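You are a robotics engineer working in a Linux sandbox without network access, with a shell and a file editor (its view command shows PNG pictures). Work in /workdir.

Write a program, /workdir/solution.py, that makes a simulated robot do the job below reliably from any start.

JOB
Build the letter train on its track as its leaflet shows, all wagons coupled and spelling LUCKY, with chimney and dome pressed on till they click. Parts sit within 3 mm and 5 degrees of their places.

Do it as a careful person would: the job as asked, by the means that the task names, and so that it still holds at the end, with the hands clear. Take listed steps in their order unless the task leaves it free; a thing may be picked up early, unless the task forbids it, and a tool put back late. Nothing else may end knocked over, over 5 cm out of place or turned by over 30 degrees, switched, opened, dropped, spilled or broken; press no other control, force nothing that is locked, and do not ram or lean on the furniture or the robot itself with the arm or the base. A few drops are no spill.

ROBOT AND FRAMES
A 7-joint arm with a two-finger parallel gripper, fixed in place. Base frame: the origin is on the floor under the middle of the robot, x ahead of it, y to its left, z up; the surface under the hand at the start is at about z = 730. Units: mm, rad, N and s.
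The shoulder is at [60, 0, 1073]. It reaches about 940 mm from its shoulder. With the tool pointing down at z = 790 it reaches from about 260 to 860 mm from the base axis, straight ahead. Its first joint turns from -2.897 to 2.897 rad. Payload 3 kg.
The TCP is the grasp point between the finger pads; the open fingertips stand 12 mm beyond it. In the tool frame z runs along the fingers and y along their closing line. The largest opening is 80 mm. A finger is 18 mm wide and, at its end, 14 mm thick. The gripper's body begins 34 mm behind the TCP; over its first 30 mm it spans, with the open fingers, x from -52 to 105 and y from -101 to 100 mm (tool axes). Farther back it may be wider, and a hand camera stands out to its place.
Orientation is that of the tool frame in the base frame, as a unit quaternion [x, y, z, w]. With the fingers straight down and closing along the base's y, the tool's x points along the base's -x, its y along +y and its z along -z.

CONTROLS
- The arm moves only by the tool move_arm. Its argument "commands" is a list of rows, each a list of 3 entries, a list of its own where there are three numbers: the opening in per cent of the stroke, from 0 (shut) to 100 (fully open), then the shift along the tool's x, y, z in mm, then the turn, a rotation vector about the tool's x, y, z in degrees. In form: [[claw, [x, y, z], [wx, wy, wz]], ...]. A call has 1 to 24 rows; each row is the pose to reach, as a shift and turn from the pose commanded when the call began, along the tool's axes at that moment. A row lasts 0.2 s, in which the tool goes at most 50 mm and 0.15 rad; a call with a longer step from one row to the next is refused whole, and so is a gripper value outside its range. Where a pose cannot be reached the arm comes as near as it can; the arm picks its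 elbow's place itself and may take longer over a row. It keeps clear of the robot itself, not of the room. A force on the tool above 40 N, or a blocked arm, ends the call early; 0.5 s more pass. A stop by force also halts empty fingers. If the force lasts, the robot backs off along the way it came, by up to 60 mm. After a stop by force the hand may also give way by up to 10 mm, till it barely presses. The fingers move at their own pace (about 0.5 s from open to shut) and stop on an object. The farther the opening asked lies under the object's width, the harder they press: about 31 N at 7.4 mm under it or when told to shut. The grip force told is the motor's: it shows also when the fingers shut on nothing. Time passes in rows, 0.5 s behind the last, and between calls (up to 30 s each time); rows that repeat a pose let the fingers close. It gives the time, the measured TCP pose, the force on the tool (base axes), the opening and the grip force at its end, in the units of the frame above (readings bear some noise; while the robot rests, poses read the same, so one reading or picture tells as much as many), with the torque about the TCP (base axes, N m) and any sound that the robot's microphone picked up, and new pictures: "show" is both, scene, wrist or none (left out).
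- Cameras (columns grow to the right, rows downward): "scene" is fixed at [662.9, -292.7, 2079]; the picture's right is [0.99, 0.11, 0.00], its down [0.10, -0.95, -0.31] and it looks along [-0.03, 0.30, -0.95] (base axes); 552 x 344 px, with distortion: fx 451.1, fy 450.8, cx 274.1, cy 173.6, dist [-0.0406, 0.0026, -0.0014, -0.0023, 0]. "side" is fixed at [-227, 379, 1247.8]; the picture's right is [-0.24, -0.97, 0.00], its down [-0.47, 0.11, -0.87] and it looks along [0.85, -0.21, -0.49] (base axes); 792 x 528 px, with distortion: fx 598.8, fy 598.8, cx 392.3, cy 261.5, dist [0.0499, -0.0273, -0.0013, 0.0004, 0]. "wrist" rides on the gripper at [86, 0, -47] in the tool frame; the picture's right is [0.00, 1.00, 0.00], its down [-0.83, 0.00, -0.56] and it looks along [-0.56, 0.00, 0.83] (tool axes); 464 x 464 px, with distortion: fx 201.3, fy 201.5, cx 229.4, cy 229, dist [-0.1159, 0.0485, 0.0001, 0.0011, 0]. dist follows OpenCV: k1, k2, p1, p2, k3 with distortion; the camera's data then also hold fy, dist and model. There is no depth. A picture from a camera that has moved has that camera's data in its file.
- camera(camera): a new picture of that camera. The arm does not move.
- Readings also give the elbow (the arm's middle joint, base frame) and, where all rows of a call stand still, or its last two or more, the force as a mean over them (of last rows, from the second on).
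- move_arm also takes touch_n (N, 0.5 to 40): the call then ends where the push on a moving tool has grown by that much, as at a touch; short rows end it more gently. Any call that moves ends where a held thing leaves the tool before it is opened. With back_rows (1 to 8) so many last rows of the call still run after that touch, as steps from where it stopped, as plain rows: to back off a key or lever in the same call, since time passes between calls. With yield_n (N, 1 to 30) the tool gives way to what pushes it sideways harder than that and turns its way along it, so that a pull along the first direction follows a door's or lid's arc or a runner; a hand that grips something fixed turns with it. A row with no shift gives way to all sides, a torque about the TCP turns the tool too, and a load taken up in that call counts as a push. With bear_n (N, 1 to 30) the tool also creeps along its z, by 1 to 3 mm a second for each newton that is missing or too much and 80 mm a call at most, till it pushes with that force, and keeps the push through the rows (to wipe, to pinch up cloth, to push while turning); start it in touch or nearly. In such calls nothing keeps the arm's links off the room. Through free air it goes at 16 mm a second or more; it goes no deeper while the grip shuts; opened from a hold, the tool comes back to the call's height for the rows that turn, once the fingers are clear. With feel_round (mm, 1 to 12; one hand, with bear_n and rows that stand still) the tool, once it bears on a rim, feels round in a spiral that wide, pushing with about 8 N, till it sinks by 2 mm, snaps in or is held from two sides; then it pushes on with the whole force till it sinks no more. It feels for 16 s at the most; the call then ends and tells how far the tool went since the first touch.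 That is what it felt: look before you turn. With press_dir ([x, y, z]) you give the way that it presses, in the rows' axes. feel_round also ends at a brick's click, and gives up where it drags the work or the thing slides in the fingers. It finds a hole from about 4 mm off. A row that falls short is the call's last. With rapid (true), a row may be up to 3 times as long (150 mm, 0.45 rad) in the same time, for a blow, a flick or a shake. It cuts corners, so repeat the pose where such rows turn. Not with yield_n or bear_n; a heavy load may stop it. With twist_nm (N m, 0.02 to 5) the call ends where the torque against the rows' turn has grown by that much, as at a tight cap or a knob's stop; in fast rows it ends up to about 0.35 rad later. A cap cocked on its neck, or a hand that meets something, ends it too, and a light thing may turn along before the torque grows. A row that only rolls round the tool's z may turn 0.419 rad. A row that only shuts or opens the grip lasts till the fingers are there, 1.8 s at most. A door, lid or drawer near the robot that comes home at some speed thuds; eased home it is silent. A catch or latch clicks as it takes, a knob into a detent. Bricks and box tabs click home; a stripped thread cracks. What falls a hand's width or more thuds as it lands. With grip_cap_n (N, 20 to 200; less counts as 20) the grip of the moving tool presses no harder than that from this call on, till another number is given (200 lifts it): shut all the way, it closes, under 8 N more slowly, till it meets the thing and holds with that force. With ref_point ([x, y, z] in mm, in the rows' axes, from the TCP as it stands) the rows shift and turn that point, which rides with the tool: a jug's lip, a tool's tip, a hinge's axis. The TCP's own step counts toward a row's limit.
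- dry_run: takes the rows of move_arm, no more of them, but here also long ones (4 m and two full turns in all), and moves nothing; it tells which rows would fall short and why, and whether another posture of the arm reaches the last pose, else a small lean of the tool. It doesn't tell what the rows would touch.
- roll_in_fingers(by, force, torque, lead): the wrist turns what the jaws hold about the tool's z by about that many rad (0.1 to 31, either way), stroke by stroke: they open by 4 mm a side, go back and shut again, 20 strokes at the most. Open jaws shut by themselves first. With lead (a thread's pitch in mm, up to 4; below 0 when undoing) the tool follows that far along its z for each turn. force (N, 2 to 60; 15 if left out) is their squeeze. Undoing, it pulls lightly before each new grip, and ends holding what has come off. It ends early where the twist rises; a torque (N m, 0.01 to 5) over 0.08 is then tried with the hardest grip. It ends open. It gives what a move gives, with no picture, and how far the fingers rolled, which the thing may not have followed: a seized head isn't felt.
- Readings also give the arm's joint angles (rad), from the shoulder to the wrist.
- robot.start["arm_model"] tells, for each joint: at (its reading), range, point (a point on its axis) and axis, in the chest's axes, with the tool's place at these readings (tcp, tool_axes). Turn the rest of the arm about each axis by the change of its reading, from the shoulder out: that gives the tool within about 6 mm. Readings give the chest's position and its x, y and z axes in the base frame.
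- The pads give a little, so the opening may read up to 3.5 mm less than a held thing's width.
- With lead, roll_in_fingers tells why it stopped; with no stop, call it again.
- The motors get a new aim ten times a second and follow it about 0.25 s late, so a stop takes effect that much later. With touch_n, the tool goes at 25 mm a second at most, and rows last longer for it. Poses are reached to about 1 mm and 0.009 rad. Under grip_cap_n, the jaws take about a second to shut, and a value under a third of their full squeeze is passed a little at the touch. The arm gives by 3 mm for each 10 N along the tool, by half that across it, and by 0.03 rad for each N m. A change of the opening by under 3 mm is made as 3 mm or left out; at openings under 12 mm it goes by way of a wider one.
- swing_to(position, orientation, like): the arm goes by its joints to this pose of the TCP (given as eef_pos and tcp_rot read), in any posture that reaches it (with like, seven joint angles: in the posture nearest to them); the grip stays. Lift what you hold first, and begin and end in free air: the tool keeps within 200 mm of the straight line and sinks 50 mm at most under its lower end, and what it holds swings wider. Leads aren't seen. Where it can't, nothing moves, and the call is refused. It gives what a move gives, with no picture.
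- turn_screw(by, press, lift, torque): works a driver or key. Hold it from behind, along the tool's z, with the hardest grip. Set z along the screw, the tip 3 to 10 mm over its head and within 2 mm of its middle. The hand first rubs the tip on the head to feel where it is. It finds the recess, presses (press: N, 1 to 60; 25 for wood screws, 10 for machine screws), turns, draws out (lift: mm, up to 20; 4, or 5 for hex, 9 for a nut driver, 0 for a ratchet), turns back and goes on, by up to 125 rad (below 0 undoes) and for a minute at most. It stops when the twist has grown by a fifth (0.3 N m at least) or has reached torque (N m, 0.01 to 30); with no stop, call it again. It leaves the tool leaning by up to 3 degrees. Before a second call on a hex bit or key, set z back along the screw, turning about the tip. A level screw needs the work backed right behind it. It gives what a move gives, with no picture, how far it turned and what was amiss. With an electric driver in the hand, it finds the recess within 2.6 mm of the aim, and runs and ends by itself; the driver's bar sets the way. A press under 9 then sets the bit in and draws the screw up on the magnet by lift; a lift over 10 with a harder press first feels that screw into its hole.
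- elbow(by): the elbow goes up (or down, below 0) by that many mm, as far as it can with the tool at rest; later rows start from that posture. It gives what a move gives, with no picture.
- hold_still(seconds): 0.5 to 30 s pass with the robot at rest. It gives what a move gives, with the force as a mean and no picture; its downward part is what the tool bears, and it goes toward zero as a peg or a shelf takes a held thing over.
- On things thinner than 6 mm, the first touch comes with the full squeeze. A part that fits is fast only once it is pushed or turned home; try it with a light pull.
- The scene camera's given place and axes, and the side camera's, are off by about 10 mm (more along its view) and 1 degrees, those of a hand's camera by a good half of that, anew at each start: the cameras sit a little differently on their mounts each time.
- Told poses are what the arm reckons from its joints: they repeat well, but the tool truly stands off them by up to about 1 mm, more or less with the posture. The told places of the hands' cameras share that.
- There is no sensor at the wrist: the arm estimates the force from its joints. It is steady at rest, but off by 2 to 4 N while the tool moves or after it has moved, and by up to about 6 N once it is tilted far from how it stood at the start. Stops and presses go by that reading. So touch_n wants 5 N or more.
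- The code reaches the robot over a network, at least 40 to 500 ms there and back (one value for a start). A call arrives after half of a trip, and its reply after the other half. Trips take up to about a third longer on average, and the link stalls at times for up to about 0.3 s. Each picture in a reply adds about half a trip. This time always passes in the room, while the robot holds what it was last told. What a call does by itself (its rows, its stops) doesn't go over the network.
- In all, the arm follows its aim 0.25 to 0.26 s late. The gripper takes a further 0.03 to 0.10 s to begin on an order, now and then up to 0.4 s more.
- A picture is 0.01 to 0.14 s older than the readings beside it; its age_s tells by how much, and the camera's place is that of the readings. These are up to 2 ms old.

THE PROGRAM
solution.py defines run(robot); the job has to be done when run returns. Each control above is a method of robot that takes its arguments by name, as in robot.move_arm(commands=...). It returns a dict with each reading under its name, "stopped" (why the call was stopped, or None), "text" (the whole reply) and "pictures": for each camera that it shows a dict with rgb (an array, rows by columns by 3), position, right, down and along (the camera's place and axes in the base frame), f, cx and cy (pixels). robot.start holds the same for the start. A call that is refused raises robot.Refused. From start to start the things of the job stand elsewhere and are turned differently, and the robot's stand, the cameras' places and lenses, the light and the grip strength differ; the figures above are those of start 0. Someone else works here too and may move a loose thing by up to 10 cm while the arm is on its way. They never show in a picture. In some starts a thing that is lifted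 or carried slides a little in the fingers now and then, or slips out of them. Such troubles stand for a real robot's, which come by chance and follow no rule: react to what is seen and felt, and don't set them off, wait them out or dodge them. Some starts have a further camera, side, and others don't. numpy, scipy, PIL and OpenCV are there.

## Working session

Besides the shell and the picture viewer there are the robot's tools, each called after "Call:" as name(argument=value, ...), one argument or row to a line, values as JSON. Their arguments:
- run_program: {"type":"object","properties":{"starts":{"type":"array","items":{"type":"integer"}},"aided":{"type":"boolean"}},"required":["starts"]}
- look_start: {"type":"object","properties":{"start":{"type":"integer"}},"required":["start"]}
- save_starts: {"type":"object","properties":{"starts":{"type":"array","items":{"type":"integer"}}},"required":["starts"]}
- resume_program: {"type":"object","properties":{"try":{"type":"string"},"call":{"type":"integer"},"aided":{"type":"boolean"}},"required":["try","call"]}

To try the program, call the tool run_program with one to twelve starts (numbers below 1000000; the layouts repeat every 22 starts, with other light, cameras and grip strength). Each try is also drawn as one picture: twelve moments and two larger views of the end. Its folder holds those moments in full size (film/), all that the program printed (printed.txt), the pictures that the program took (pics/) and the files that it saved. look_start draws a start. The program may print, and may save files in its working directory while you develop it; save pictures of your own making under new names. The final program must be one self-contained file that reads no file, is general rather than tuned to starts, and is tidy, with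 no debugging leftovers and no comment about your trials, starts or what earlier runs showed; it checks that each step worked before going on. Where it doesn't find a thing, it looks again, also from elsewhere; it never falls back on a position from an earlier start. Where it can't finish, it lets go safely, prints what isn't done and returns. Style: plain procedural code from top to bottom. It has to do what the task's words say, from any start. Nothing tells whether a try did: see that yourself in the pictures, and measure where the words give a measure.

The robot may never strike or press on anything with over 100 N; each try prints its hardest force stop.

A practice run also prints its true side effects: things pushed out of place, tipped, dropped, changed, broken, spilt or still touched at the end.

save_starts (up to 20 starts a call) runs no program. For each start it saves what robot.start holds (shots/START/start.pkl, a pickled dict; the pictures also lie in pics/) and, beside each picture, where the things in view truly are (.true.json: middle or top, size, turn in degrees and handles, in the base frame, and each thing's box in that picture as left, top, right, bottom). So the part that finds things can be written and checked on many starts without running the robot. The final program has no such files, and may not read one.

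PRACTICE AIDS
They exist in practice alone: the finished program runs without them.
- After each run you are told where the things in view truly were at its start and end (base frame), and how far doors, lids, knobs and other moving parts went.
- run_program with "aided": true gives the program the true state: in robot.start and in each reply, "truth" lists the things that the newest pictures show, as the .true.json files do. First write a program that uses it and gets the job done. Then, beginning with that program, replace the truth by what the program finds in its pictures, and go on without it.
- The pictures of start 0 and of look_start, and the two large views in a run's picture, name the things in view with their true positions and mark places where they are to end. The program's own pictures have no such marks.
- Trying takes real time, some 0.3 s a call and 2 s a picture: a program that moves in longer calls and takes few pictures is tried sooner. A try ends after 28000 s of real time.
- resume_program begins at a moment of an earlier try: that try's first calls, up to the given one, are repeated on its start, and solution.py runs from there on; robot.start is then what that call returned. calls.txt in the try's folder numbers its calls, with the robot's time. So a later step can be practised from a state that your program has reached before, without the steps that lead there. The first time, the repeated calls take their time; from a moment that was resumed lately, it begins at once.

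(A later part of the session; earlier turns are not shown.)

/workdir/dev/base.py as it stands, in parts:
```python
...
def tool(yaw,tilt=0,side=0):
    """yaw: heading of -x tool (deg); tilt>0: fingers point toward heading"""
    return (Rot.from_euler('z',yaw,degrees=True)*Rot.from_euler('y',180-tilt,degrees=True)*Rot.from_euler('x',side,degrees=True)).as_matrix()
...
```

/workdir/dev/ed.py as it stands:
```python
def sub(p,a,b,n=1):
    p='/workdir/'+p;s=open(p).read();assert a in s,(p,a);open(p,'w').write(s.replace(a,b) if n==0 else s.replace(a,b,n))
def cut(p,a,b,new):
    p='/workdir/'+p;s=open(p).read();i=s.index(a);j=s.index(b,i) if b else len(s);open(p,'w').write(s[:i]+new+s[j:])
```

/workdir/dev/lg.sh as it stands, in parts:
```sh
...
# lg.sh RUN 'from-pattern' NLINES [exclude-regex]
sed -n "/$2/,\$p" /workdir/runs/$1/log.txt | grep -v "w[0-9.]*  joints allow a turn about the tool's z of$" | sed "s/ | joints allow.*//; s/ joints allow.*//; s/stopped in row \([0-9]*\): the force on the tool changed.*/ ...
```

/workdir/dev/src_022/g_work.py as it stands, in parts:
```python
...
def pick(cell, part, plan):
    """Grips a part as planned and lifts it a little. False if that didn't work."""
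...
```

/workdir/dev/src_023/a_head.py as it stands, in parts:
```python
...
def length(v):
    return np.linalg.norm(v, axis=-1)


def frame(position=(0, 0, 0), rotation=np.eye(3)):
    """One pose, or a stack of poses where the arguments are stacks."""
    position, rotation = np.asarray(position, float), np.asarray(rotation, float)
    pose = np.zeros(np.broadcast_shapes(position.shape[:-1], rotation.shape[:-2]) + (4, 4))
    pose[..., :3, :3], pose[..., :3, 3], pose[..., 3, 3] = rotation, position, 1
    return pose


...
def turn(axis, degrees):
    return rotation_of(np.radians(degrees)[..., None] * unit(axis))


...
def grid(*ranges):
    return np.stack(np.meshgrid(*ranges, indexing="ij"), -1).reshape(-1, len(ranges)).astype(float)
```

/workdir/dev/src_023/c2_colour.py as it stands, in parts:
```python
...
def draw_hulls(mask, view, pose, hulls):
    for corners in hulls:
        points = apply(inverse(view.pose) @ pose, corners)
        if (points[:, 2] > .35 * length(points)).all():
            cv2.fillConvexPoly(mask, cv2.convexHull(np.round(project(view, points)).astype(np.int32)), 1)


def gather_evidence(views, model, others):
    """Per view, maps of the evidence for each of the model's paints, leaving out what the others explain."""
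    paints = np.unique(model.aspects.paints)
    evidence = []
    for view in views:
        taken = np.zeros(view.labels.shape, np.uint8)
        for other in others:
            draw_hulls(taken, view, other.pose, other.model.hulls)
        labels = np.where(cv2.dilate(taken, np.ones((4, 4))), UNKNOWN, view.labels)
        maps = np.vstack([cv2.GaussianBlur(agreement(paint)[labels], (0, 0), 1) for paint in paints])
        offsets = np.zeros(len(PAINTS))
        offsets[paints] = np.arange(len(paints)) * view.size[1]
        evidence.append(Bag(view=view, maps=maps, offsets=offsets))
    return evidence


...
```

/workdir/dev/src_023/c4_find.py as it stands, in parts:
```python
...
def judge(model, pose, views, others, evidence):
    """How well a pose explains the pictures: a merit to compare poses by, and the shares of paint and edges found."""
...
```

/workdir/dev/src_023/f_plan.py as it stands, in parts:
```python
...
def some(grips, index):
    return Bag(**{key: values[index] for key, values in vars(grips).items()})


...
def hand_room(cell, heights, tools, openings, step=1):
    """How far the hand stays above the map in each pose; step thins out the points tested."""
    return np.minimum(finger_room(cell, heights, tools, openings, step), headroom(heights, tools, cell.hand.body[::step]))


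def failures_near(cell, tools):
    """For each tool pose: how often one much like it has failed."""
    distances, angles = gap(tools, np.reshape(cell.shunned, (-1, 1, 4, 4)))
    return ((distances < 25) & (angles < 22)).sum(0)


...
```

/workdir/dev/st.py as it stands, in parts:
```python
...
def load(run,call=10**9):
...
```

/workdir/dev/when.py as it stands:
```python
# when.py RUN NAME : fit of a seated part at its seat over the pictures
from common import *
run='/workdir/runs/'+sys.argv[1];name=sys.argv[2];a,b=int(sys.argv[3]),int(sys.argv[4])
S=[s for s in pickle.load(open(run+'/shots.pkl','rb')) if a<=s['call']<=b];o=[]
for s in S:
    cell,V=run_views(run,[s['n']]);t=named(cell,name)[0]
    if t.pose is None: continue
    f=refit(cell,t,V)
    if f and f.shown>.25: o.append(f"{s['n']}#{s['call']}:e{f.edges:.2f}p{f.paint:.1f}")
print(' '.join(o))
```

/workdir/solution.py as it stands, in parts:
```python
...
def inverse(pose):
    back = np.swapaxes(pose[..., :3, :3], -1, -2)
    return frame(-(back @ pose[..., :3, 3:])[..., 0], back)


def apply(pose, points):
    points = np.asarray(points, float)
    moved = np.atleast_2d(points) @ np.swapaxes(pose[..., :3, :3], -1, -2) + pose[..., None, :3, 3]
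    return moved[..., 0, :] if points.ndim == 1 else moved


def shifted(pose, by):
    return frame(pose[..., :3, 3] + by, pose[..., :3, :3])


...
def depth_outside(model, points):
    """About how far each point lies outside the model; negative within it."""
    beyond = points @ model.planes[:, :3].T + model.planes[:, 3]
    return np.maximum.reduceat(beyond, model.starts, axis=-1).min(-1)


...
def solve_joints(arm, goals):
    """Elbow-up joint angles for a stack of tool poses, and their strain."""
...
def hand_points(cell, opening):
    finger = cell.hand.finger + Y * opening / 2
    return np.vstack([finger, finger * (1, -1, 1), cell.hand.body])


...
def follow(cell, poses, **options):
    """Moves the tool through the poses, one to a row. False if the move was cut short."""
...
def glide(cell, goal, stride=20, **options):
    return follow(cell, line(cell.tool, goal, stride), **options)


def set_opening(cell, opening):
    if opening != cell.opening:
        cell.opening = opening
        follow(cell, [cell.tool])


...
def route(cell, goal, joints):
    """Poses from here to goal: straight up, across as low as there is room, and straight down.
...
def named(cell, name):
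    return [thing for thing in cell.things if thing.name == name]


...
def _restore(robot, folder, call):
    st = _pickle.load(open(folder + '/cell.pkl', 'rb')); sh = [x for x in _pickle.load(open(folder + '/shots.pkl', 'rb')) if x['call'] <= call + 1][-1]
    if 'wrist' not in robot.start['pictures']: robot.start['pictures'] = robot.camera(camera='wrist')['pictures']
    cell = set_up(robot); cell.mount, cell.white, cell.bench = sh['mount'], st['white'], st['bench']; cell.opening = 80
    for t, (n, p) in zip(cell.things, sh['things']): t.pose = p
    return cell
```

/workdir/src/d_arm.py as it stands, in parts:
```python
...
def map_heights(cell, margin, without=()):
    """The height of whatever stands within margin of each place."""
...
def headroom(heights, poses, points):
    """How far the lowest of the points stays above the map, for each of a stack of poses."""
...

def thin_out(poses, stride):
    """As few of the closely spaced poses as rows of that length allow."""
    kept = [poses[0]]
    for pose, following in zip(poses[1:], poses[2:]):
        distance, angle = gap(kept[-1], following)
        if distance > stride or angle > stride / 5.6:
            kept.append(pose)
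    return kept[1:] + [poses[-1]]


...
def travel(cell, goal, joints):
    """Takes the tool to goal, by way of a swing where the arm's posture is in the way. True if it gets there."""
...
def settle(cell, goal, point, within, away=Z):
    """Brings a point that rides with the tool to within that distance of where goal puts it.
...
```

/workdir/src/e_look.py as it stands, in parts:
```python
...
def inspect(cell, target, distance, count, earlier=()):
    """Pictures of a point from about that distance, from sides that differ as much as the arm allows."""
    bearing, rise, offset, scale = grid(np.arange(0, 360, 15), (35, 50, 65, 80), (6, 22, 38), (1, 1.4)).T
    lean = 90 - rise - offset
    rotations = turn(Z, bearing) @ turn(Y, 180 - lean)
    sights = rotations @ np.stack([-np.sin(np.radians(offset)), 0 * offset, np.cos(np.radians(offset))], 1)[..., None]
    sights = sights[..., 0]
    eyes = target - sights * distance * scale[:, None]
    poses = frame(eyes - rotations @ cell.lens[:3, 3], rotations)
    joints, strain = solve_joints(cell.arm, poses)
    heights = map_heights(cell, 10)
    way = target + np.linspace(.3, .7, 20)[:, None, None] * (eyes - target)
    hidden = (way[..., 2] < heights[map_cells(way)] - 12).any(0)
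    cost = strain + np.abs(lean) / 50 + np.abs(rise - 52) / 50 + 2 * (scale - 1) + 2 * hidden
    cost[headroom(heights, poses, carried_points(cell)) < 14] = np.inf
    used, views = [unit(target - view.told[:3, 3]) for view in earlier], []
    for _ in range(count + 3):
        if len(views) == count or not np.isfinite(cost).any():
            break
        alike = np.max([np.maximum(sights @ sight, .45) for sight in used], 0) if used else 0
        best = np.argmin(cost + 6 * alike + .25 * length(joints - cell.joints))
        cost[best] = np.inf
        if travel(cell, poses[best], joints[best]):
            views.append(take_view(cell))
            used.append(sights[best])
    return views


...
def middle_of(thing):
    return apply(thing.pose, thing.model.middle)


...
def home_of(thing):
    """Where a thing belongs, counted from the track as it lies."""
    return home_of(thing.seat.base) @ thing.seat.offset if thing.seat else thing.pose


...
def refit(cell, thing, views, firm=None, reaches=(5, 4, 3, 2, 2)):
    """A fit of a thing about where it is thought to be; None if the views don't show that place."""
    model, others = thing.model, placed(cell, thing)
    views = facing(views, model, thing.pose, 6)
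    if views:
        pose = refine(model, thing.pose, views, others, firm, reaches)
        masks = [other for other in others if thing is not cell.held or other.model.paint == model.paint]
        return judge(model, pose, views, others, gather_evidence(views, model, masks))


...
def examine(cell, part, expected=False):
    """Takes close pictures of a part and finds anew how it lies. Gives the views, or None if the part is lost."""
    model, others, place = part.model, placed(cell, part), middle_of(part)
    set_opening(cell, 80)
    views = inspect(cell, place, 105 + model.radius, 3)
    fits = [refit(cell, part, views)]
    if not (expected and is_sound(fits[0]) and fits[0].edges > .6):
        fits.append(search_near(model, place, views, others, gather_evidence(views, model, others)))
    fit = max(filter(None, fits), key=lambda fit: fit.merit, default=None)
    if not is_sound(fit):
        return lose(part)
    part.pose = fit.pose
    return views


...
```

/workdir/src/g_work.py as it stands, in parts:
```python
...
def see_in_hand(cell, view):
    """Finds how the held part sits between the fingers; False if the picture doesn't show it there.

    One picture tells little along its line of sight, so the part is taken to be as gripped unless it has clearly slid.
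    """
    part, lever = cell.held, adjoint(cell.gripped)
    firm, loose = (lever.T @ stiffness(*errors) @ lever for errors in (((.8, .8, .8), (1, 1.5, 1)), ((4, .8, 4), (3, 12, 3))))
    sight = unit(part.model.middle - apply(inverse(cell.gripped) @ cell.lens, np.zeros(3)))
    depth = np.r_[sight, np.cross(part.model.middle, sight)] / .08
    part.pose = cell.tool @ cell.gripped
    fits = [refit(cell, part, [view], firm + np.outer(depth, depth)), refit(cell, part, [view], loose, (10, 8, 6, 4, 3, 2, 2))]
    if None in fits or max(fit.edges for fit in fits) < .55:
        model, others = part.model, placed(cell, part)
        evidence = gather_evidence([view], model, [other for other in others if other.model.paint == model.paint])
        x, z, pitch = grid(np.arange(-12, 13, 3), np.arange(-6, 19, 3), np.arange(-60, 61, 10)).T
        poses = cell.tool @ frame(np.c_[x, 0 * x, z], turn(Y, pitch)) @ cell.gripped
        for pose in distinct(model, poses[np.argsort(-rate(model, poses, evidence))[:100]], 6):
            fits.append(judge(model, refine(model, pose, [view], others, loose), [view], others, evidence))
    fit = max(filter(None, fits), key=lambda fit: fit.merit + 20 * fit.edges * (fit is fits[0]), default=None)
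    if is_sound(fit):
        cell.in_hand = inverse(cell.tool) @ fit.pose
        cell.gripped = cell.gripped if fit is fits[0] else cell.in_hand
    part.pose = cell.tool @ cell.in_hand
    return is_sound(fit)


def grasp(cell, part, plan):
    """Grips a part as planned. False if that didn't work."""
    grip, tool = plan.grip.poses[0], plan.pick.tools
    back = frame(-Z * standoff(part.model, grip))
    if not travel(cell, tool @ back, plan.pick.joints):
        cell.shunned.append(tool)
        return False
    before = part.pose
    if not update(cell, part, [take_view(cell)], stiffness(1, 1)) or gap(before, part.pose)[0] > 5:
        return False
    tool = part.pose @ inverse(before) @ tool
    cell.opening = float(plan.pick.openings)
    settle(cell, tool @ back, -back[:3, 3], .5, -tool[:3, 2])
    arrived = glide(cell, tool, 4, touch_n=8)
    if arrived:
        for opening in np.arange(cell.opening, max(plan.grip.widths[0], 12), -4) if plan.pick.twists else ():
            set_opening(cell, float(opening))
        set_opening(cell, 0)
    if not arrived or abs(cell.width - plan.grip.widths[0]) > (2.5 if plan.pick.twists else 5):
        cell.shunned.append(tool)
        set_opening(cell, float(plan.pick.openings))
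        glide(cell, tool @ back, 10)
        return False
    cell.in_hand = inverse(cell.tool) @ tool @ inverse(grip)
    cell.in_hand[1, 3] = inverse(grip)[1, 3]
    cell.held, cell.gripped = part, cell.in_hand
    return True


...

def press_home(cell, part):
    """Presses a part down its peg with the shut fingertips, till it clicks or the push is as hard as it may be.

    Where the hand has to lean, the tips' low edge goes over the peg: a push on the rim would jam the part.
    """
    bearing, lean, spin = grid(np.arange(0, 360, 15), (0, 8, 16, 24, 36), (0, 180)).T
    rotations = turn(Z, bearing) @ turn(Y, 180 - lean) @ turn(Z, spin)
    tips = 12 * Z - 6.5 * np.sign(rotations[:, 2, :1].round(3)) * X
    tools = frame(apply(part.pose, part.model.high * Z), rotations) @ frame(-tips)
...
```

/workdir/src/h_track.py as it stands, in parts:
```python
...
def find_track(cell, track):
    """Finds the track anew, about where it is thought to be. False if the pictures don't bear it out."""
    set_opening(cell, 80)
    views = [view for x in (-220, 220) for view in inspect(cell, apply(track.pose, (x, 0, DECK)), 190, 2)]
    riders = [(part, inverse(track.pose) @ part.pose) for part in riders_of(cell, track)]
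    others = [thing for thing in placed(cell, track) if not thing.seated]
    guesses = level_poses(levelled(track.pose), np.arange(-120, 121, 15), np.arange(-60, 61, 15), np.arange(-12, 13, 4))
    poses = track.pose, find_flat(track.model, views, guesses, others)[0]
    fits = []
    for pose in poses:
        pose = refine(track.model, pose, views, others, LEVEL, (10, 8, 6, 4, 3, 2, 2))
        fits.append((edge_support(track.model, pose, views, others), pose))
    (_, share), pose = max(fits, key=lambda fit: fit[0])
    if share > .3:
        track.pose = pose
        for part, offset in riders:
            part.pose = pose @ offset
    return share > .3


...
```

View /tmp/v.png

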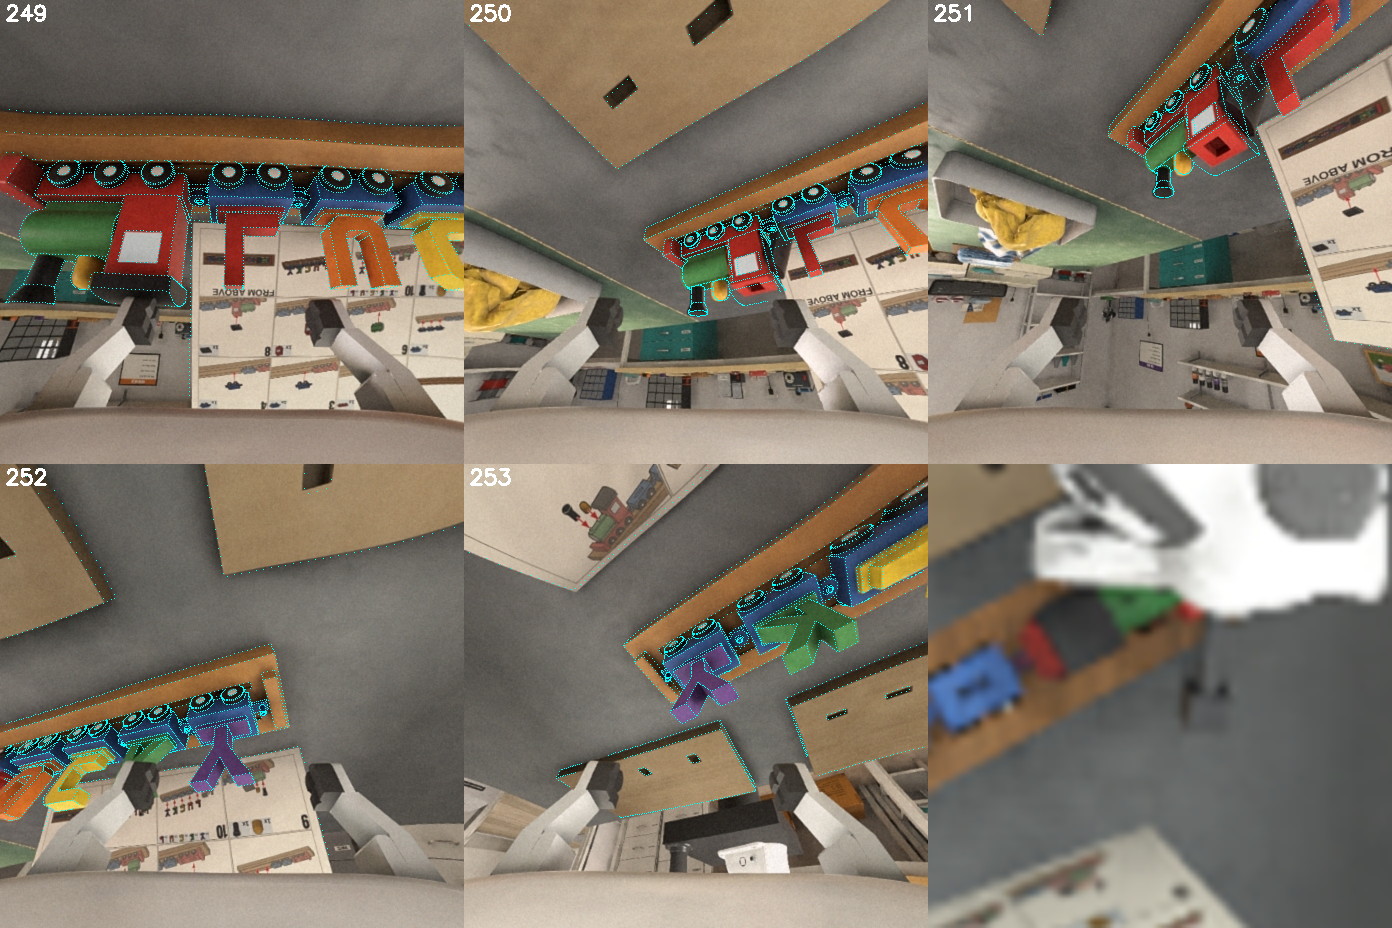

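```bash
cd /workdir; cat > dev/x1.py <<'E'
def _run(robot):
    F='/workdir/runs/024_start122'
    cell=_restore(robot,F,360);cell.opening=0
    S={s['n']:s for s in _pickle.load(open(F+'/shots.pkl','rb'))}
    for t,(n,p) in zip(cell.things,S[106]['things']): t.pose=p
    def snap(tag):
        r=robot.r.camera(camera='scene');T=r['truth'];T=T['things'] if isinstance(T,dict) else T
        print(tag,cell.tool[:3,3].round(1),cell.tool[:3,:3].round(2).tolist(),cell.joints,[(t['name'][-4:],t['centre'],t['tilt']) for t in T if t['name'] in('cab roof','engine cab')])
    snap('snapped');tool=cell.tool
    for _ in range(2): glide(cell,shifted(tool,Z*24),8);snap('up')
    set_opening(cell,80);snap('open')
    goal=S[106]['tool'];P=route(cell,goal,solve_joints(cell.arm,goal[None])[0][0])
    roof=named(cell,'roof')[0]
    print([(p[:3,3].round().tolist(),round(depth_outside(roof.model,apply(inverse(roof.pose)@p,hand_points(cell,80))).min())) for p in P])
    follow(cell,P);snap('moved')
E
cp dev/sol_024.py solution.py; cat dev/x1.py >> solution.py
```

```text
(no output)
```

Call:
resume_program(
  try="024_start122",
  call=360,
  aided=true,
)

```text
start 122: the program ran to its end; ended at 816 s after 12 calls; force stops 0; side effects: none; picture: runs/025_start122/film.png
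truly, at the start (base frame, mm): display track middle [582.0, 386.0, 753.0], turned -43.0 degrees; engine chassis middle [211.0, 332.0, 752.0], turned -55.0 degrees; engine boiler middle [289.0, 482.0, 765.0], turned -45.0 degrees; engine cab middle [361.0, 410.0, 768.0], turned -45.0 degrees; cab roof middle [509.0, 306.0, 740.0], turned 155.0 degrees; train wagon middle [439.0, 179.0, 753.0], turned 96.0 degrees; red letter middle [658.0, 113.0, 768.0], turned -45.0 degrees; train wagon middle [540.0, 102.0, 761.0], turned 45.0 degrees; orange letter middle [841.0, -3.0, 761.0], turned -143.0 degrees; train wagon middle [604.0, 12.0, 761.0], turned -172.0 degrees; yellow letter middle [807.0, 78.0, 761.0], turned 79.0 degrees; train wagon middle [796.0, -84.0, 744.0], turned -155.0 degrees; green letter middle [559.0, 212.0, 768.0], turned -45.0 degrees; train wagon middle [699.0, -57.0, 761.0], turned 45.0 degrees; purple letter middle [677.0, 202.0, 748.0], turned -53.0 degrees; engine chimney middle [270.0, 445.0, 756.0], turned 46.0 degrees
truly, at the end (base frame, mm): display track middle [583.0, 387.0, 753.0], turned -43.0 degrees; engine chassis middle [455.0, 506.0, 762.0], turned -42.0 degrees; engine boiler middle [434.0, 525.0, 794.0], turned -43.0 degrees; engine cab middle [472.0, 489.0, 797.0], turned 138.0 degrees; cab roof middle [600.0, 628.0, 743.0], turned -46.0 degrees; train wagon middle [738.0, 244.0, 762.0], turned -42.0 degrees; red letter middle [658.0, 113.0, 768.0], turned -45.0 degrees; train wagon middle [683.0, 295.0, 762.0], turned -43.0 degrees; orange letter middle [841.0, -3.0, 761.0], turned -143.0 degrees; train wagon middle [574.0, 395.0, 762.0], turned -42.0 degrees; yellow letter middle [807.0, 78.0, 761.0], turned 79.0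 degrees; train wagon middle [629.0, 345.0, 762.0], turned -43.0 degrees; green letter middle [559.0, 212.0, 768.0], turned -45.0 degrees; train wagon middle [520.0, 445.0, 762.0], turned -43.0 degrees; purple letter middle [676.0, 202.0, 748.0], turned -52.0 degrees; engine chimney middle [422.0, 536.0, 829.0], turned 161.0 degrees
snapped [421.1 537.6 855. ] [[0.97, 0.26, 0.0], [0.26, -0.97, 0.0], [0.0, -0.0, -1.0]] [ 0.46  0.67  0.56  1.82 -0.49  0.79 -2.13] [(' cab', [472.0, 490.0, 797.0], 0), ('roof', [600.0, 628.0, 743.0], 174)]
up [420.6 535.2 868.4] [[0.97, 0.26, -0.0], [0.26, -0.97, 0.0], [-0.0, -0.0, -1.0]] [ 0.45  0.64  0.58  1.82 -0.47  0.82 -2.14] [(' cab', [472.0, 489.0, 797.0], 0), ('roof', [600.0, 628.0, 743.0], 174)]
up [420.6 537.7 878.4] [[0.97, 0.26, 0.01], [0.26, -0.97, 0.0], [0.01, -0.0, -1.0]] [ 0.45  0.63  0.59  1.82 -0.46  0.83 -2.14] [(' cab', [472.0, 489.0, 797.0], 0), ('roof', [600.0, 628.0, 743.0], 174)]
open [420.7 537.6 878.8] [[0.97, 0.26, 0.01], [0.26, -0.97, 0.0], [0.01, -0.0, -1.0]] [ 0.45  0.63  0.59  1.82 -0.46  0.83 -2.14] [(' cab', [472.0, 489.0, 797.0], 0), ('roof', [600.0, 628.0, 743.0], 174)]
[([411.0, 532.0, 864.0], 18), ([412.0, 534.0, 877.0], 30), ([413.0, 535.0, 880.0], 32), ([413.0, 535.0, 880.0], 32)]
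moved [412.5 535.6 879.7] [[1.0, 0.0, -0.04], [0.0, -1.0, -0.0], [-0.04, 0.0, -1.0]] [ 0.47  0.61  0.57  1.83 -0.39  0.85 -1.92] [(' cab', [472.0, 489.0, 797.0], 0), ('roof', [600.0, 628.0, 743.0], 174)]
```

```bash
cd /workdir; awk '/^== roof #/{n++} n==2' runs/024_start122/log.txt | grep -v travel | cut -c1-150 | head -30; echo; awk '/^== roof #/{n++} n==2' runs/024_start118/log.txt | grep -v travel | cut -c1-150 | head -30; grep -n 'refit roof' runs/024_start118/log.txt | tail -14
```

```text
== roof #653 t1421 real 1647
  examine roof #653
    refit roof pic194x3 m-67 p-0.74 s0.30 e0.23 [1.31 0.54 0.68] [-0.5 -2.8  1.3]
    LOSE roof
   -> False
  look_for #659
    search roof m318 p0.99 s1.02 e0.80 (array([552., 533., 740.]), array([-0., -0., -1.]))
   -> True
  examine roof #665
    refit roof pic200x3 m281 p0.73 s1.14 e0.73 [ 0.05  0.3  -0.54] [ 0.1 -0.1 -0. ]
   -> True [552.1 533.4 740.4] up [-0. -0. -1.] [ 0.05  0.3  -0.54] [ 0.1 -0.1 -0. ]
  plan roof None 1.0s
  plan roof None 1.0s
  blockers []
  examine roof #672
    refit roof pic203x3 m390 p0.99 s1.24 e0.82 [-0.13  0.03  0.08] [-0.3  0.3 -0. ]
   -> True [552.1 533.5 740.3] up [-0. -0. -1.] [-0.13  0.03  0.08] [  0.4   0.5 180. ]
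  plan roof None 0.9s
  plan roof None 1.0s
  blockers []
  examine roof #679
    refit roof pic206x3 m286 p0.72 s1.10 e0.78 [-0.24  0.06 -0.12] [-0.4  0.   0.1]
   -> True [552.1 533.3 740.4] up [ 0. -0. -1.] [-0.24  0.06 -0.13] [  -0.    -0.6 -179.9]
  plan roof None 1.1s
  plan roof None 1.7s
  blockers []
  examine roof #686
    refit roof pic209x3 m380 p0.98 s1.22 e0.82 [-0.21 -0.11  0.1 ] [-0.4  0.  -0.1]
   -> True [552.3 533.5 740.3] up [-0. -0. -1.] [-0.21 -0.11  0.1 ] [  0.    0.7 179.9]
  plan roof None 0.9s

== roof #968 t1905 real 2182
  examine roof #968
    refit roof pic295x3 m-51 p-0.76 s0.20 e0.23 [ 0.68  0.97 -0.08] [-0.9  3.6 -0.3]
    LOSE roof
   -> False
  look_for #975
    search roof m33 p0.91 s0.19 e0.36 (array([550., 754., 793.]), array([ 0.87, -0.35,  0.34]))
    examine roof #981
      LOSE roof
     -> False
    search roof m19 p0.59 s0.13 e0.39 (array([540., 750., 791.]), array([-0.15, -0.99, -0.06]))
    examine roof #994
     -> True [547.2 739.4 798.3] up [ 0.89 -0.03  0.45] [ 0.9  -7.15 15.91] [-86.1 129.2 -66.6]
   -> True
  examine roof #1001
    refit roof pic310x3 m60 p0.56 s0.19 e0.62 [-0.53  0.07 -0.78] [ 0.4 -0.8 -0.8]
   -> True [547.6 739.4 797.4] up [ 0.9  -0.02  0.44] [-0.53  0.07 -0.78] [ 0.4 -0.8 -0.8]
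  plan roof cost 35.7 y[ 0. -1.  0.] z[ 0.5   0.   -0.87] at[-4.   0.  17.3] w47.8 o76 tw24 lean 34 q[ 1.04  1.36 -0.02  0.7  -0.52  0.64  0.91] place
  plan roof cost 35.7 y[ 0. -1.  0.] z[ 0.5   0.   -0.87] at[-4.   0.  17.3] w47.8 o76 tw24 lean 34 q[ 1.04  1.36 -0.02  0.7  -0.52  0.64  0.91] place
  blockers []
  pick #1008
    refit roof pic311x1 m58 p0.00 s0.00 e0.76 [ 0.1   0.31 -0.12] [ 0.7  0.8 -0. ]
    settle 5 [-0.39  0.17  0.54] 0.45
    #1016 t2020 move_arm z807.4 F[-1.6 -1.8  1.3] w75.6  
    #1024 t2030 move_arm z811.2 F[-4.3  3.2  5. ] w16.4  
   -> False width 76.0 for 47.8
  examine roof #1026
    refit roof pic314x3 m-47 p-0.64 s0.19 e0.20 [ 0.02 -0.29 -0.43] [-1.1 -0.4 -0.3]
    LOSE roof
   -> False
813:  refit roof pic264x8 m-50 p-1.00 s0.17 e0.26 [-0.23  0.82  0.83] [-1.1  0.  -1.2]
814:  refit roof pic267x3 m-48 p-0.84 s0.20 e0.26 [ 0.91 -0.17 -0.52] [ 1.6 -0.8  1.2]
815:  refit roof pic270x3 m-49 p-0.94 s0.20 e0.28 [-0.12  0.96  0.1 ] [-2.1  4.5 -0.4]
858:  refit roof pic286x8 m-53 p-1.00 s0.14 e0.23 [0.71 0.13 0.48] [-0.9 -0.7  0.4]
859:  refit roof pic289x3 m-42 p-0.77 s0.18 e0.26 [ 0.75  0.78 -0.59] [3.4 0.8 0.5]
861:  refit roof pic292x3 m-62 p-0.92 s0.22 e0.23 [-0.46 -0.8  -0.23] [-0.4  3.4 -0.9]
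874:    refit roof pic295x3 m-51 p-0.76 s0.20 e0.23 [ 0.68  0.97 -0.08] [-0.9  3.6 -0.3]
888:    refit roof pic310x3 m60 p0.56 s0.19 e0.62 [-0.53  0.07 -0.78] [ 0.4 -0.8 -0.8]
894:    refit roof pic311x1 m58 p0.00 s0.00 e0.76 [ 0.1   0.31 -0.12] [ 0.7  0.8 -0. ]
900:    refit roof pic314x3 m-47 p-0.64 s0.19 e0.20 [ 0.02 -0.29 -0.43] [-1.1 -0.4 -0.3]
909:    refit roof pic320x3 m39 p0.94 s0.18 e0.49 [ 2.11 -0.15 -1.03] [-0.5  6.4  2.4]
915:    refit roof pic323x3 m66 p0.80 s0.43 e0.38 [0.11 0.85 0.05] [-0.1 -1.8  1.3]
921:    refit roof pic326x3 m126 p0.94 s0.41 e0.66 [2.21 1.36 1.94] [ 2.7 -0.1 -2.3]
928:    refit roof pic329x3 m90 p0.94 s0.27 e0.64 [ 0.73 -0.1   0.22] [ 0.   0.1 -0.4]
```

```bash
cd /workdir; grep -n -B12 -A6 'above 40\|exceed\|force limit\|stopped.*40' runs/024_start115/log.txt | grep -v refit | sed "s/ | joints allow.*//; s/ joints allow.*//" | cut -c1-170 | head -40; grep -h 'stopped' runs/024_*/log.txt | grep -v 'changed' | cut -c1-170
```

```text
    #350 t757 move_arm z752.7 F[-0.8 -0.7  1.8] w15.0 stopped in row 1: the force on the tool passed its limit at  
    #319 t648 move_arm z804.0 F[-1.3 -0.3  0.6] w0.0 stopped in row 1: the held thing left the tool; the commande 
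  #639 t1261 move_arm z820.4 F[ 1.  -0.7  1.4] w0.0 stopped in row 6: the held thing left the tool; the commande 
    #281 t628 move_arm z848.9 F[1.  1.1 0.6] w0.0 stopped in row 19: the held thing left the tool; the command 
  #719 t1526 move_arm z787.8 F[-1.8 -0.5 -0.2] w0.0 stopped in row 6: the held thing left the tool; the commande 
```

```bash
cd /workdir; awk '/^== wagon #/{n++} n==5' runs/024_start123/log.txt | sed '/^== boiler/,$d' | grep -v 'refit\|settle\|travel True\|w[0-9.]*  joints allow a turn about the tool.s z of$' | sed "s/ | joints allow.*//; s/ joints allow.*//" | cut -c1-150 | head -70
```

```text
== wagon #263 t585 real 754
  examine wagon #263
   -> True [932.2 -72.7 743.5] up [-0.  0.  1.] [0.1  0.39 0.11] [ 0.4  0.1 -0.2]
  plan wagon cost 16.3 y[ 0. -1.  0.] z[ 0.71  0.   -0.71] at[-2.1  0.  35.8] w36.0 o45 tw0 lean 44 q[-0.09  1.44 -0.03  0.7   0.98  0.49  1.84] place
  pick #270
    #276 t615 move_arm z765.6 F[-1.4 -0.7  1.3] w45.1  
   -> True width 35.0 for 36.0
  in hand True [0.06 0.72 0.11] [0.8 0.1 0.8]
  place engine board [-54. -70.  17.] up[-0.  0.  1.] lean 45 q[0.86 0.75 0.   1.75 0.01 1.43 0.01]
  lower #279
    #281 t628 move_arm z848.9 F[1.  1.1 0.6] w0.0 stopped in row 19: the held thing left the tool; the command 
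    LOSE wagon
    travel False [90.4 23.7] q [0.86 0.75 0.   1.75 0.01 1.43 0.01] now [ 0.52  0.68  0.27  1.66 -0.04  1.43  0.36]
   -> False empty
  look_for #281
    search wagon m86 p0.96 s0.22 e0.58 (array([493., 358., 785.]), array([-0.79, -0.54, -0.29]))
   -> True
  examine wagon #288
    LOSE wagon
   -> False
  look_for #294
    search wagon m486 p0.93 s0.84 e0.81 (array([464., 362., 767.]), array([-0.  , -0.41, -0.91]))
   -> True
  examine wagon #300
   -> True [464.6 361.5 766.9] up [-0.   -0.41 -0.91] [-0.2  -0.05 -0.33] [ 0.   0.2 -0.1]
  plan wagon cost 24.6 y[1. 0. 0.] z[0.   0.71 0.71] at[  0.  -23.3  10.3] w56.0 o65 tw0 lean 20 q[ 0.47  0.52  0.26  2.47  0.16 -0.18 -0.45] places 2
  plan wagon cost 24.3 y[1. 0. 0.] z[0.   0.5  0.87] at[  0.  -20.6  22.3] w56.0 o65 tw0 lean 5 q[ 0.72  0.5   0.01  2.35  0.09  0.2  -0.31] places 21
  blockers []
  pick #306
    #310 t698 move_arm z780.5 F[-1.9  0.1  2. ] w65.0  
   -> True width 55.2 for 56.0
  in hand True [ 0.18 -0.33  0.48] [0.4 0.6 0.2]
  place letter board [ -8. -60.  40.] up[-0. -1. -0.] lean 44 q[ 0.24  0.94 -0.02  1.4  -0.69  1.31 -0.73]
  lower #313
    in hand True [-0.47 -0.12 -0.55] [-0.   0.7  0.1]
    #321 t717 move_arm z794.4 F[0.6 0.8 3.9] w55.2  
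   -> True [-0.16 -2.01 -0.16] [-0.  -0.2  0.2]
  let_go #321
  examine wagon #323
   -> True [712.9  27.1 769.8] up [ 0. -1. -0.] [-0.32  1.52 -0.03] [ 0.1  0.1 -0.2]
  plan wagon cost 14.1 y[1. 0. 0.] z[ 0.    0.71 -0.71] at[  0.  -17.7  28.7] w56.0 o65 tw0 lean 45 q[-0.15  0.76  0.03  1.78  1.12  0.87 -2.32] place
  pick #331
    #335 t750 move_arm z787.6 F[ 0.2 -1.2  1.7] w65.0  
   -> True width 55.4 for 56.0
  in hand True [ 0.35 -0.12  0.17] [-0.1 -0.4 -0.2]
  place letter board [-139.  -60.   17.] up[ 0. -0.  1.] lean 45 q[ 0.24  1.11 -0.    1.08 -0.02  1.74 -0.02]
  lower #338
    in hand True [-0.09 -0.36  0.08] [-0.1  0.1  0.2]
    #346 t771 move_arm z775.6 F[-0.9  0.3  4.1] w55.4  
   -> True [-0.04  0.1   0.15] [-0.   0.1 -0.1]
  let_go #346
  examine wagon #348
   -> True [623.7 132.2 760.6] up [-0. -0.  1.] [-0.2  -0.32 -0.04] [-0.1  0.   0.1]
  plan wagon cost 3.6 y[ 0. -1.  0.] z[ 0.26  0.   -0.97] at[-2.3  0.  22.6] w45.4 o54 tw0 lean 14 q[0.18 0.62 0.01 2.04 0.49 0.55 1.07] places 1 0.2s
  pick #356
    #360 t798 move_arm z768.5 F[-1.7  0.3  3.2] w54.0  
   -> True width 45.4 for 45.4
  in hand True [ 0.21 -0.17  0.26] [ 0.2 -0.   0.1]
  place track [212.  -0.  18.] up[0. 0. 1.] lean 15 q[ 0.45  1.21 -0.01  0.94 -0.3   0.91 -1.77]
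  lower #363
    in hand True [0.25 0.06 0.27] [ 0.1 -0.5  0.1]
    #373 t826 move_arm z770.0 F[-0.3  0.2  4.3] w45.4  
   -> True [ 0.72 -0.15  0.54] [ 0.1 -0.2  0. ]
  drawn -0.3 -0.3
  let_go #373
  examine wagon #375
   -> True [795.  310.3 761.7] up [-0. -0.  1.] [-0.42  0.18 -0.69] [-0.3  0.3 -0.1]
== done [-0.84 -0.16 -0.11] [-0.1  0.1 -0.1]
true track est [0.4 0.6] | -0.2(-0.1) | -0.6(-0.9) | -0.8(-1.0) | -1.0(-2.0) | -0.5(-1.6) | -0.2(-0.8)
```

```bash
cd /workdir; grep -B9 -A24 'passed its limit' runs/024_start115/log.txt | grep -v 'refit' | sed "s/ | joints allow.*//; s/ joints allow.*//" | cut -c1-230 | head -40; grep -h -B3 -A3 'passed its limit' runs/022_start30/log.txt | cut -c1-200
```

```text
== chimney #338 t724 real 922
  examine chimney #338
   -> True [135.4 437.9 744.2] up [-0.  0. -1.] [ 0.04 -0.08 -0.99] [ -0.1   0.  -55.3]
  plan chimney cost 15.6 y[0. 1. 0.] z[-0.26  0.    0.97] at[0.1 0.  6.2] w14.8 o25 tw0 lean 14 q[ 1.41  0.47 -0.    2.36 -0.07  0.56 -3.23] places 241 8.2s
  pick #344
    settle 2 [-0.05  0.25  0.3 ] 0.29
    #349 t756 move_arm z751.8 F[-0.5  0.6  0.8] w25.7  
    #350 t757 move_arm z752.7 F[-0.8 -0.7  1.8] w15.0 stopped in row 1: the force on the tool passed its limit at  
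   -> True width 15.0 for 14.8
  in hand True [ 0.3  -0.26  0.52] [ 0.3  0.3 -0.2]
  place engine board [-149.  -79.   37.] up[ 0.9  0.  -0.4] lean 53 q[ 2.22  0.64 -0.02  2.12 -0.94  1.12 -0.39]
  lower #352
    in hand True [0.13 0.39 0.11] [-0.6 -0.3  0.2]
    settle 2 [-0.07 -0.06 -0.04] 0.41
    #358 t772 move_arm z765.0 F[2.4 1.4 2.6] w15.0 stopped in row 3: the force on the tool changed by as much a 
   -> True [ 1.19  0.39 -0.83] [-0.1 -0.2 -0. ]
  let_go #358
  examine chimney #360
    travel True [0.3 0.2] q [ 1.94  0.3   0.    2.49  0.07  0.38 -2.31] now [ 0.94  0.51  0.89  2.44 -0.79  0.53 -1.7 ]
   -> True [-111.3  443.5  755.6] up [0.11 0.98 0.14] [-14.86  -2.94   0.26] [-22.1  23.8 -81.6]
  plan chimney cost 6.7 y[0. 1. 0.] z[-0.87  0.   -0.5 ] at[ 8.6  0.  13.7] w14.8 o27 tw0 lean 21 q[ 1.89  0.46  0.03  2.37  0.99  0.44 -2.35] places 1 1.6s
  pick #368
    travel True [0.3 0.5] q [ 1.89  0.46  0.03  2.37  0.99  0.44 -2.35] now [ 0.72  0.72  0.94  2.45 -0.57  0.36 -1.24]
    settle 1 [-0.03 -0.24 -0.2 ] 0.08
    #373 t809 move_arm z764.6 F[-0.6 -1.3 -0.2] w26.5  
    #534 t1106 move_arm z855.2 F[-0.6 -1.7 31.3] w0.0  
    #535 t1107 move_arm z855.1 F[-0.6 -2.2 33.5] w0.0  
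    #536 t1108 move_arm z855.0 F[ 0.1 -2.  37.5] w0.0  
    #537 t1110 move_arm z857.6 F[-2.2  0.6  0.1] w0.0 stopped in row 4: the force on the tool passed its limit at  stops so far: 1, the hardest at 40 N
    #538 t1111 move_arm z879.3 F[-0.3 -0.2 -0.8] w0.0  stops so far: 1, the hardest at 40 N
  examine chimney #538
    #539 t1112 move_arm z879.6 F[-0.4  0.  -0.8] w79.7  stops so far: 1, the hardest at 40 N
```

```bash
cd /workdir && python - <<'E'
import sys;sys.path.insert(0,'dev')
from ed import *
cut('src/c2_colour.py','def gather_evidence','        labels = np.where(cv2.dilate','''def gather_evidence(views, model, others, place=None):
    """Per view, maps of the evidence for each of the model's paints, leaving out what the others explain.

    If the model's place is given, others of another colour that stand behind it count against it.
    """
    paints = np.unique(model.aspects.paints)
    evidence = []
    for view in views:
        taken, eye = np.zeros(view.labels.shape, np.uint8), view.pose[:3, 3]
        for other in others:
            if place is None or model.paint in other.model.paints or length(middle_of(other) - eye) < length(place - eye) + 8:
                draw_hulls(taken, view, other.pose, other.model.hulls)
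''')
sub('src/e_look.py','''        masks = [other for other in others if thing is not cell.held or other.model.paint == model.paint]
        return judge(model, pose, views, others, gather_evidence(views, model, masks))
''','''        return judge(model, pose, views, others, gather_evidence(views, model, others, middle_of(thing)))
''')
sub('src/e_look.py','gather_evidence(views, model, others)))\n    fit = max','gather_evidence(views, model, others, place)))\n    fit = max')
sub('src/g_work.py','''gather_evidence([view], model, [other for other in others if other.model.paint == model.paint])''','gather_evidence([view], model, others, middle_of(part))')
sub('src/d_arm.py','def thin_out','''def open_wide(cell):
    """Opens the fingers fully, after rising clear of all that they would sweep."""
    if cell.opening != 80:
        swept = np.vstack([hand_points(cell, opening) for opening in np.linspace(cell.width, 80, 4)])
        lack = 6 - headroom(map_heights(cell, 6), cell.tool[None], swept)[0]
        if lack > 0:
            glide(cell, shifted(cell.tool, Z * lack), 10)
        set_opening(cell, 80)


def thin_out''')
sub('src/e_look.py','''as much as the arm allows."""
''','''as much as the arm allows."""
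    open_wide(cell)
''')
sub('src/e_look.py','    set_opening(cell, 80)\n','',0)
sub('src/h_track.py','    set_opening(cell, 80)\n','',0)
sub('src/g_work.py','''    if not travel(cell, tool @ back, plan.pick.joints):''','''    set_opening(cell, float(plan.pick.openings))
    if not travel(cell, tool @ back, plan.pick.joints):''')
sub('src/g_work.py','''    cell.opening = float(plan.pick.openings)
''','')
cut('src/g_work.py','def press_home','    idle =','''def plan_press(cell, part):
    """How the fingertips are set on a part to press it down its peg, or None.

    Where the hand has to lean, the tips' low edge goes over the peg: a push on the rim would jam the part.
    The chimney stands ahead of the wheels, so its click can toss the engine's rear. It is therefore pressed
    with one finger, while the other hovers just over the roof.
    """
    bearing, lean, spin = grid(np.arange(0, 360, 15), (0, 8, 16, 24, 36), (0, 180)).T
    rotations, guards = turn(Z, bearing) @ turn(Y, 180 - lean) @ turn(Z, spin), 0 * lean
    if part.name == "chimney":
        aside, side = grid(np.arange(-36, 37, 4), (1, -1)).T
        guarding = home_of(part)[:3, :3] @ turn(Y, -1.5) @ turn(X, aside) @ turn(Y, 180) @ turn(Z, 90 * side)
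        rotations, guards, lean = np.vstack([rotations, guarding]), np.r_[guards, side], np.r_[lean, np.abs(aside)]
    openings = 50 * np.abs(guards)
    tips = 12 * Z - 6.5 * np.sign(rotations[:, 2, :1].round(2)) * X - 33 * guards[:, None] * Y
    tools = frame(apply(part.pose, part.model.high * Z), rotations) @ frame(-tips)
    joints, strain = solve_joints(cell.arm, tools)
    costs = strain + lean / 6 + .1 * length(joints - cell.joints) + 2 * failures_near(cell, tools) - 5 * np.abs(guards)
    costs[hand_room(cell, map_heights(cell, 4, [part]), tools, openings) < 4 - 3 * np.abs(guards)] = np.inf
    if np.isfinite(costs.min()):
        return some(Bag(tool=tools, tip=tips, opening=openings, joints=joints), costs.argmin())


def press_home(cell, part):
    """Presses a part down its peg, till it clicks or the push is as hard as it may be."""
    press = plan_press(cell, part)
    if press is None:
        return
    tool = press.tool
    set_opening(cell, float(press.opening))
    if not travel(cell, shifted(tool, Z * 25), press.joints):
        return
    settle(cell, shifted(tool, Z * 7), press.tip, .5)
''')
E
cd dev && cat > q12.py <<'E'
from st import *
for run,call in (('024_start122',351),('024_start118',491),('023_start110',330)):
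    cell,steps=load(run);ch=named(cell,'chimney')[0]
    for p in steps[:10]: p.pose=home_of(p)
    for p in steps[10:]: p.pose=None
    p=plan_press(cell,ch);a=inverse(home_of(ch))@p.tool
    print(a.round(2),p.opening,p.joints,apply(a,[(0,25,12),(0,39,12),(0,-25,12),(0,-39,12)]))
E
python q12.py; python when.py 024_start118 roof 829 900;  python when.py 023_start121 L 605 640; python when.py 023_start113 boiler 270 285
```

```text
[[ 0.   -1.    0.03 32.67]
 [-1.    0.   -0.   -0.  ]
 [-0.   -0.03 -1.   41.86]
 [ 0.    0.    0.    1.  ]] 50.0 [ 0.93  0.57 -0.    1.85 -0.04  0.73  0.13] [[ 8.   -0.   29.21]
 [-6.   -0.   28.84]
 [57.98 -0.   30.52]
 [71.98 -0.   30.88]]
238#829:e0.80p0.9 241#836:e0.85p0.7 242#838:e0.85p0.8 243#840:e0.92p0.9 244#842:e0.94p0.7 246#846:e1.05p0.2 249#853:e0.64p0.6 250#866:e0.33p-1.0 251#868:e0.41p-1.0 254#875:e0.29p-1.0 256#879:e0.43p-1.0 257#881:e0.24p-1.0 262#891:e0.31p-1.0 263#893:e0.20p-1.0 264#895:e0.25p-0.9 265#897:e0.48p-1.0 266#900:e0.45p-0.8
168#606:e0.73p1.0 169#608:e0.65p1.0 170#614:e0.73p0.9 171#617:e0.55p1.0 172#618:e0.55p1.0 173#625:e0.73p1.0 174#627:e0.78p1.0 175#630:e0.68p1.0 176#632:e0.63p1.0 177#637:e0.74p1.0
81#270:e0.58p1.0 82#272:e0.71p0.9 83#275:e0.60p0.9 84#280:e0.52p0.4 85#282:e0.53p0.6 86#283:e0.53p0.5Traceback (most recent call last):
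  File "/workdir/dev/q12.py", line 6, in <module>
    p=plan_press(cell,ch);a=inverse(home_of(ch))@p.tool
                                                 ^^^^^^
AttributeError: 'NoneType' object has no attribute 'tool'
```

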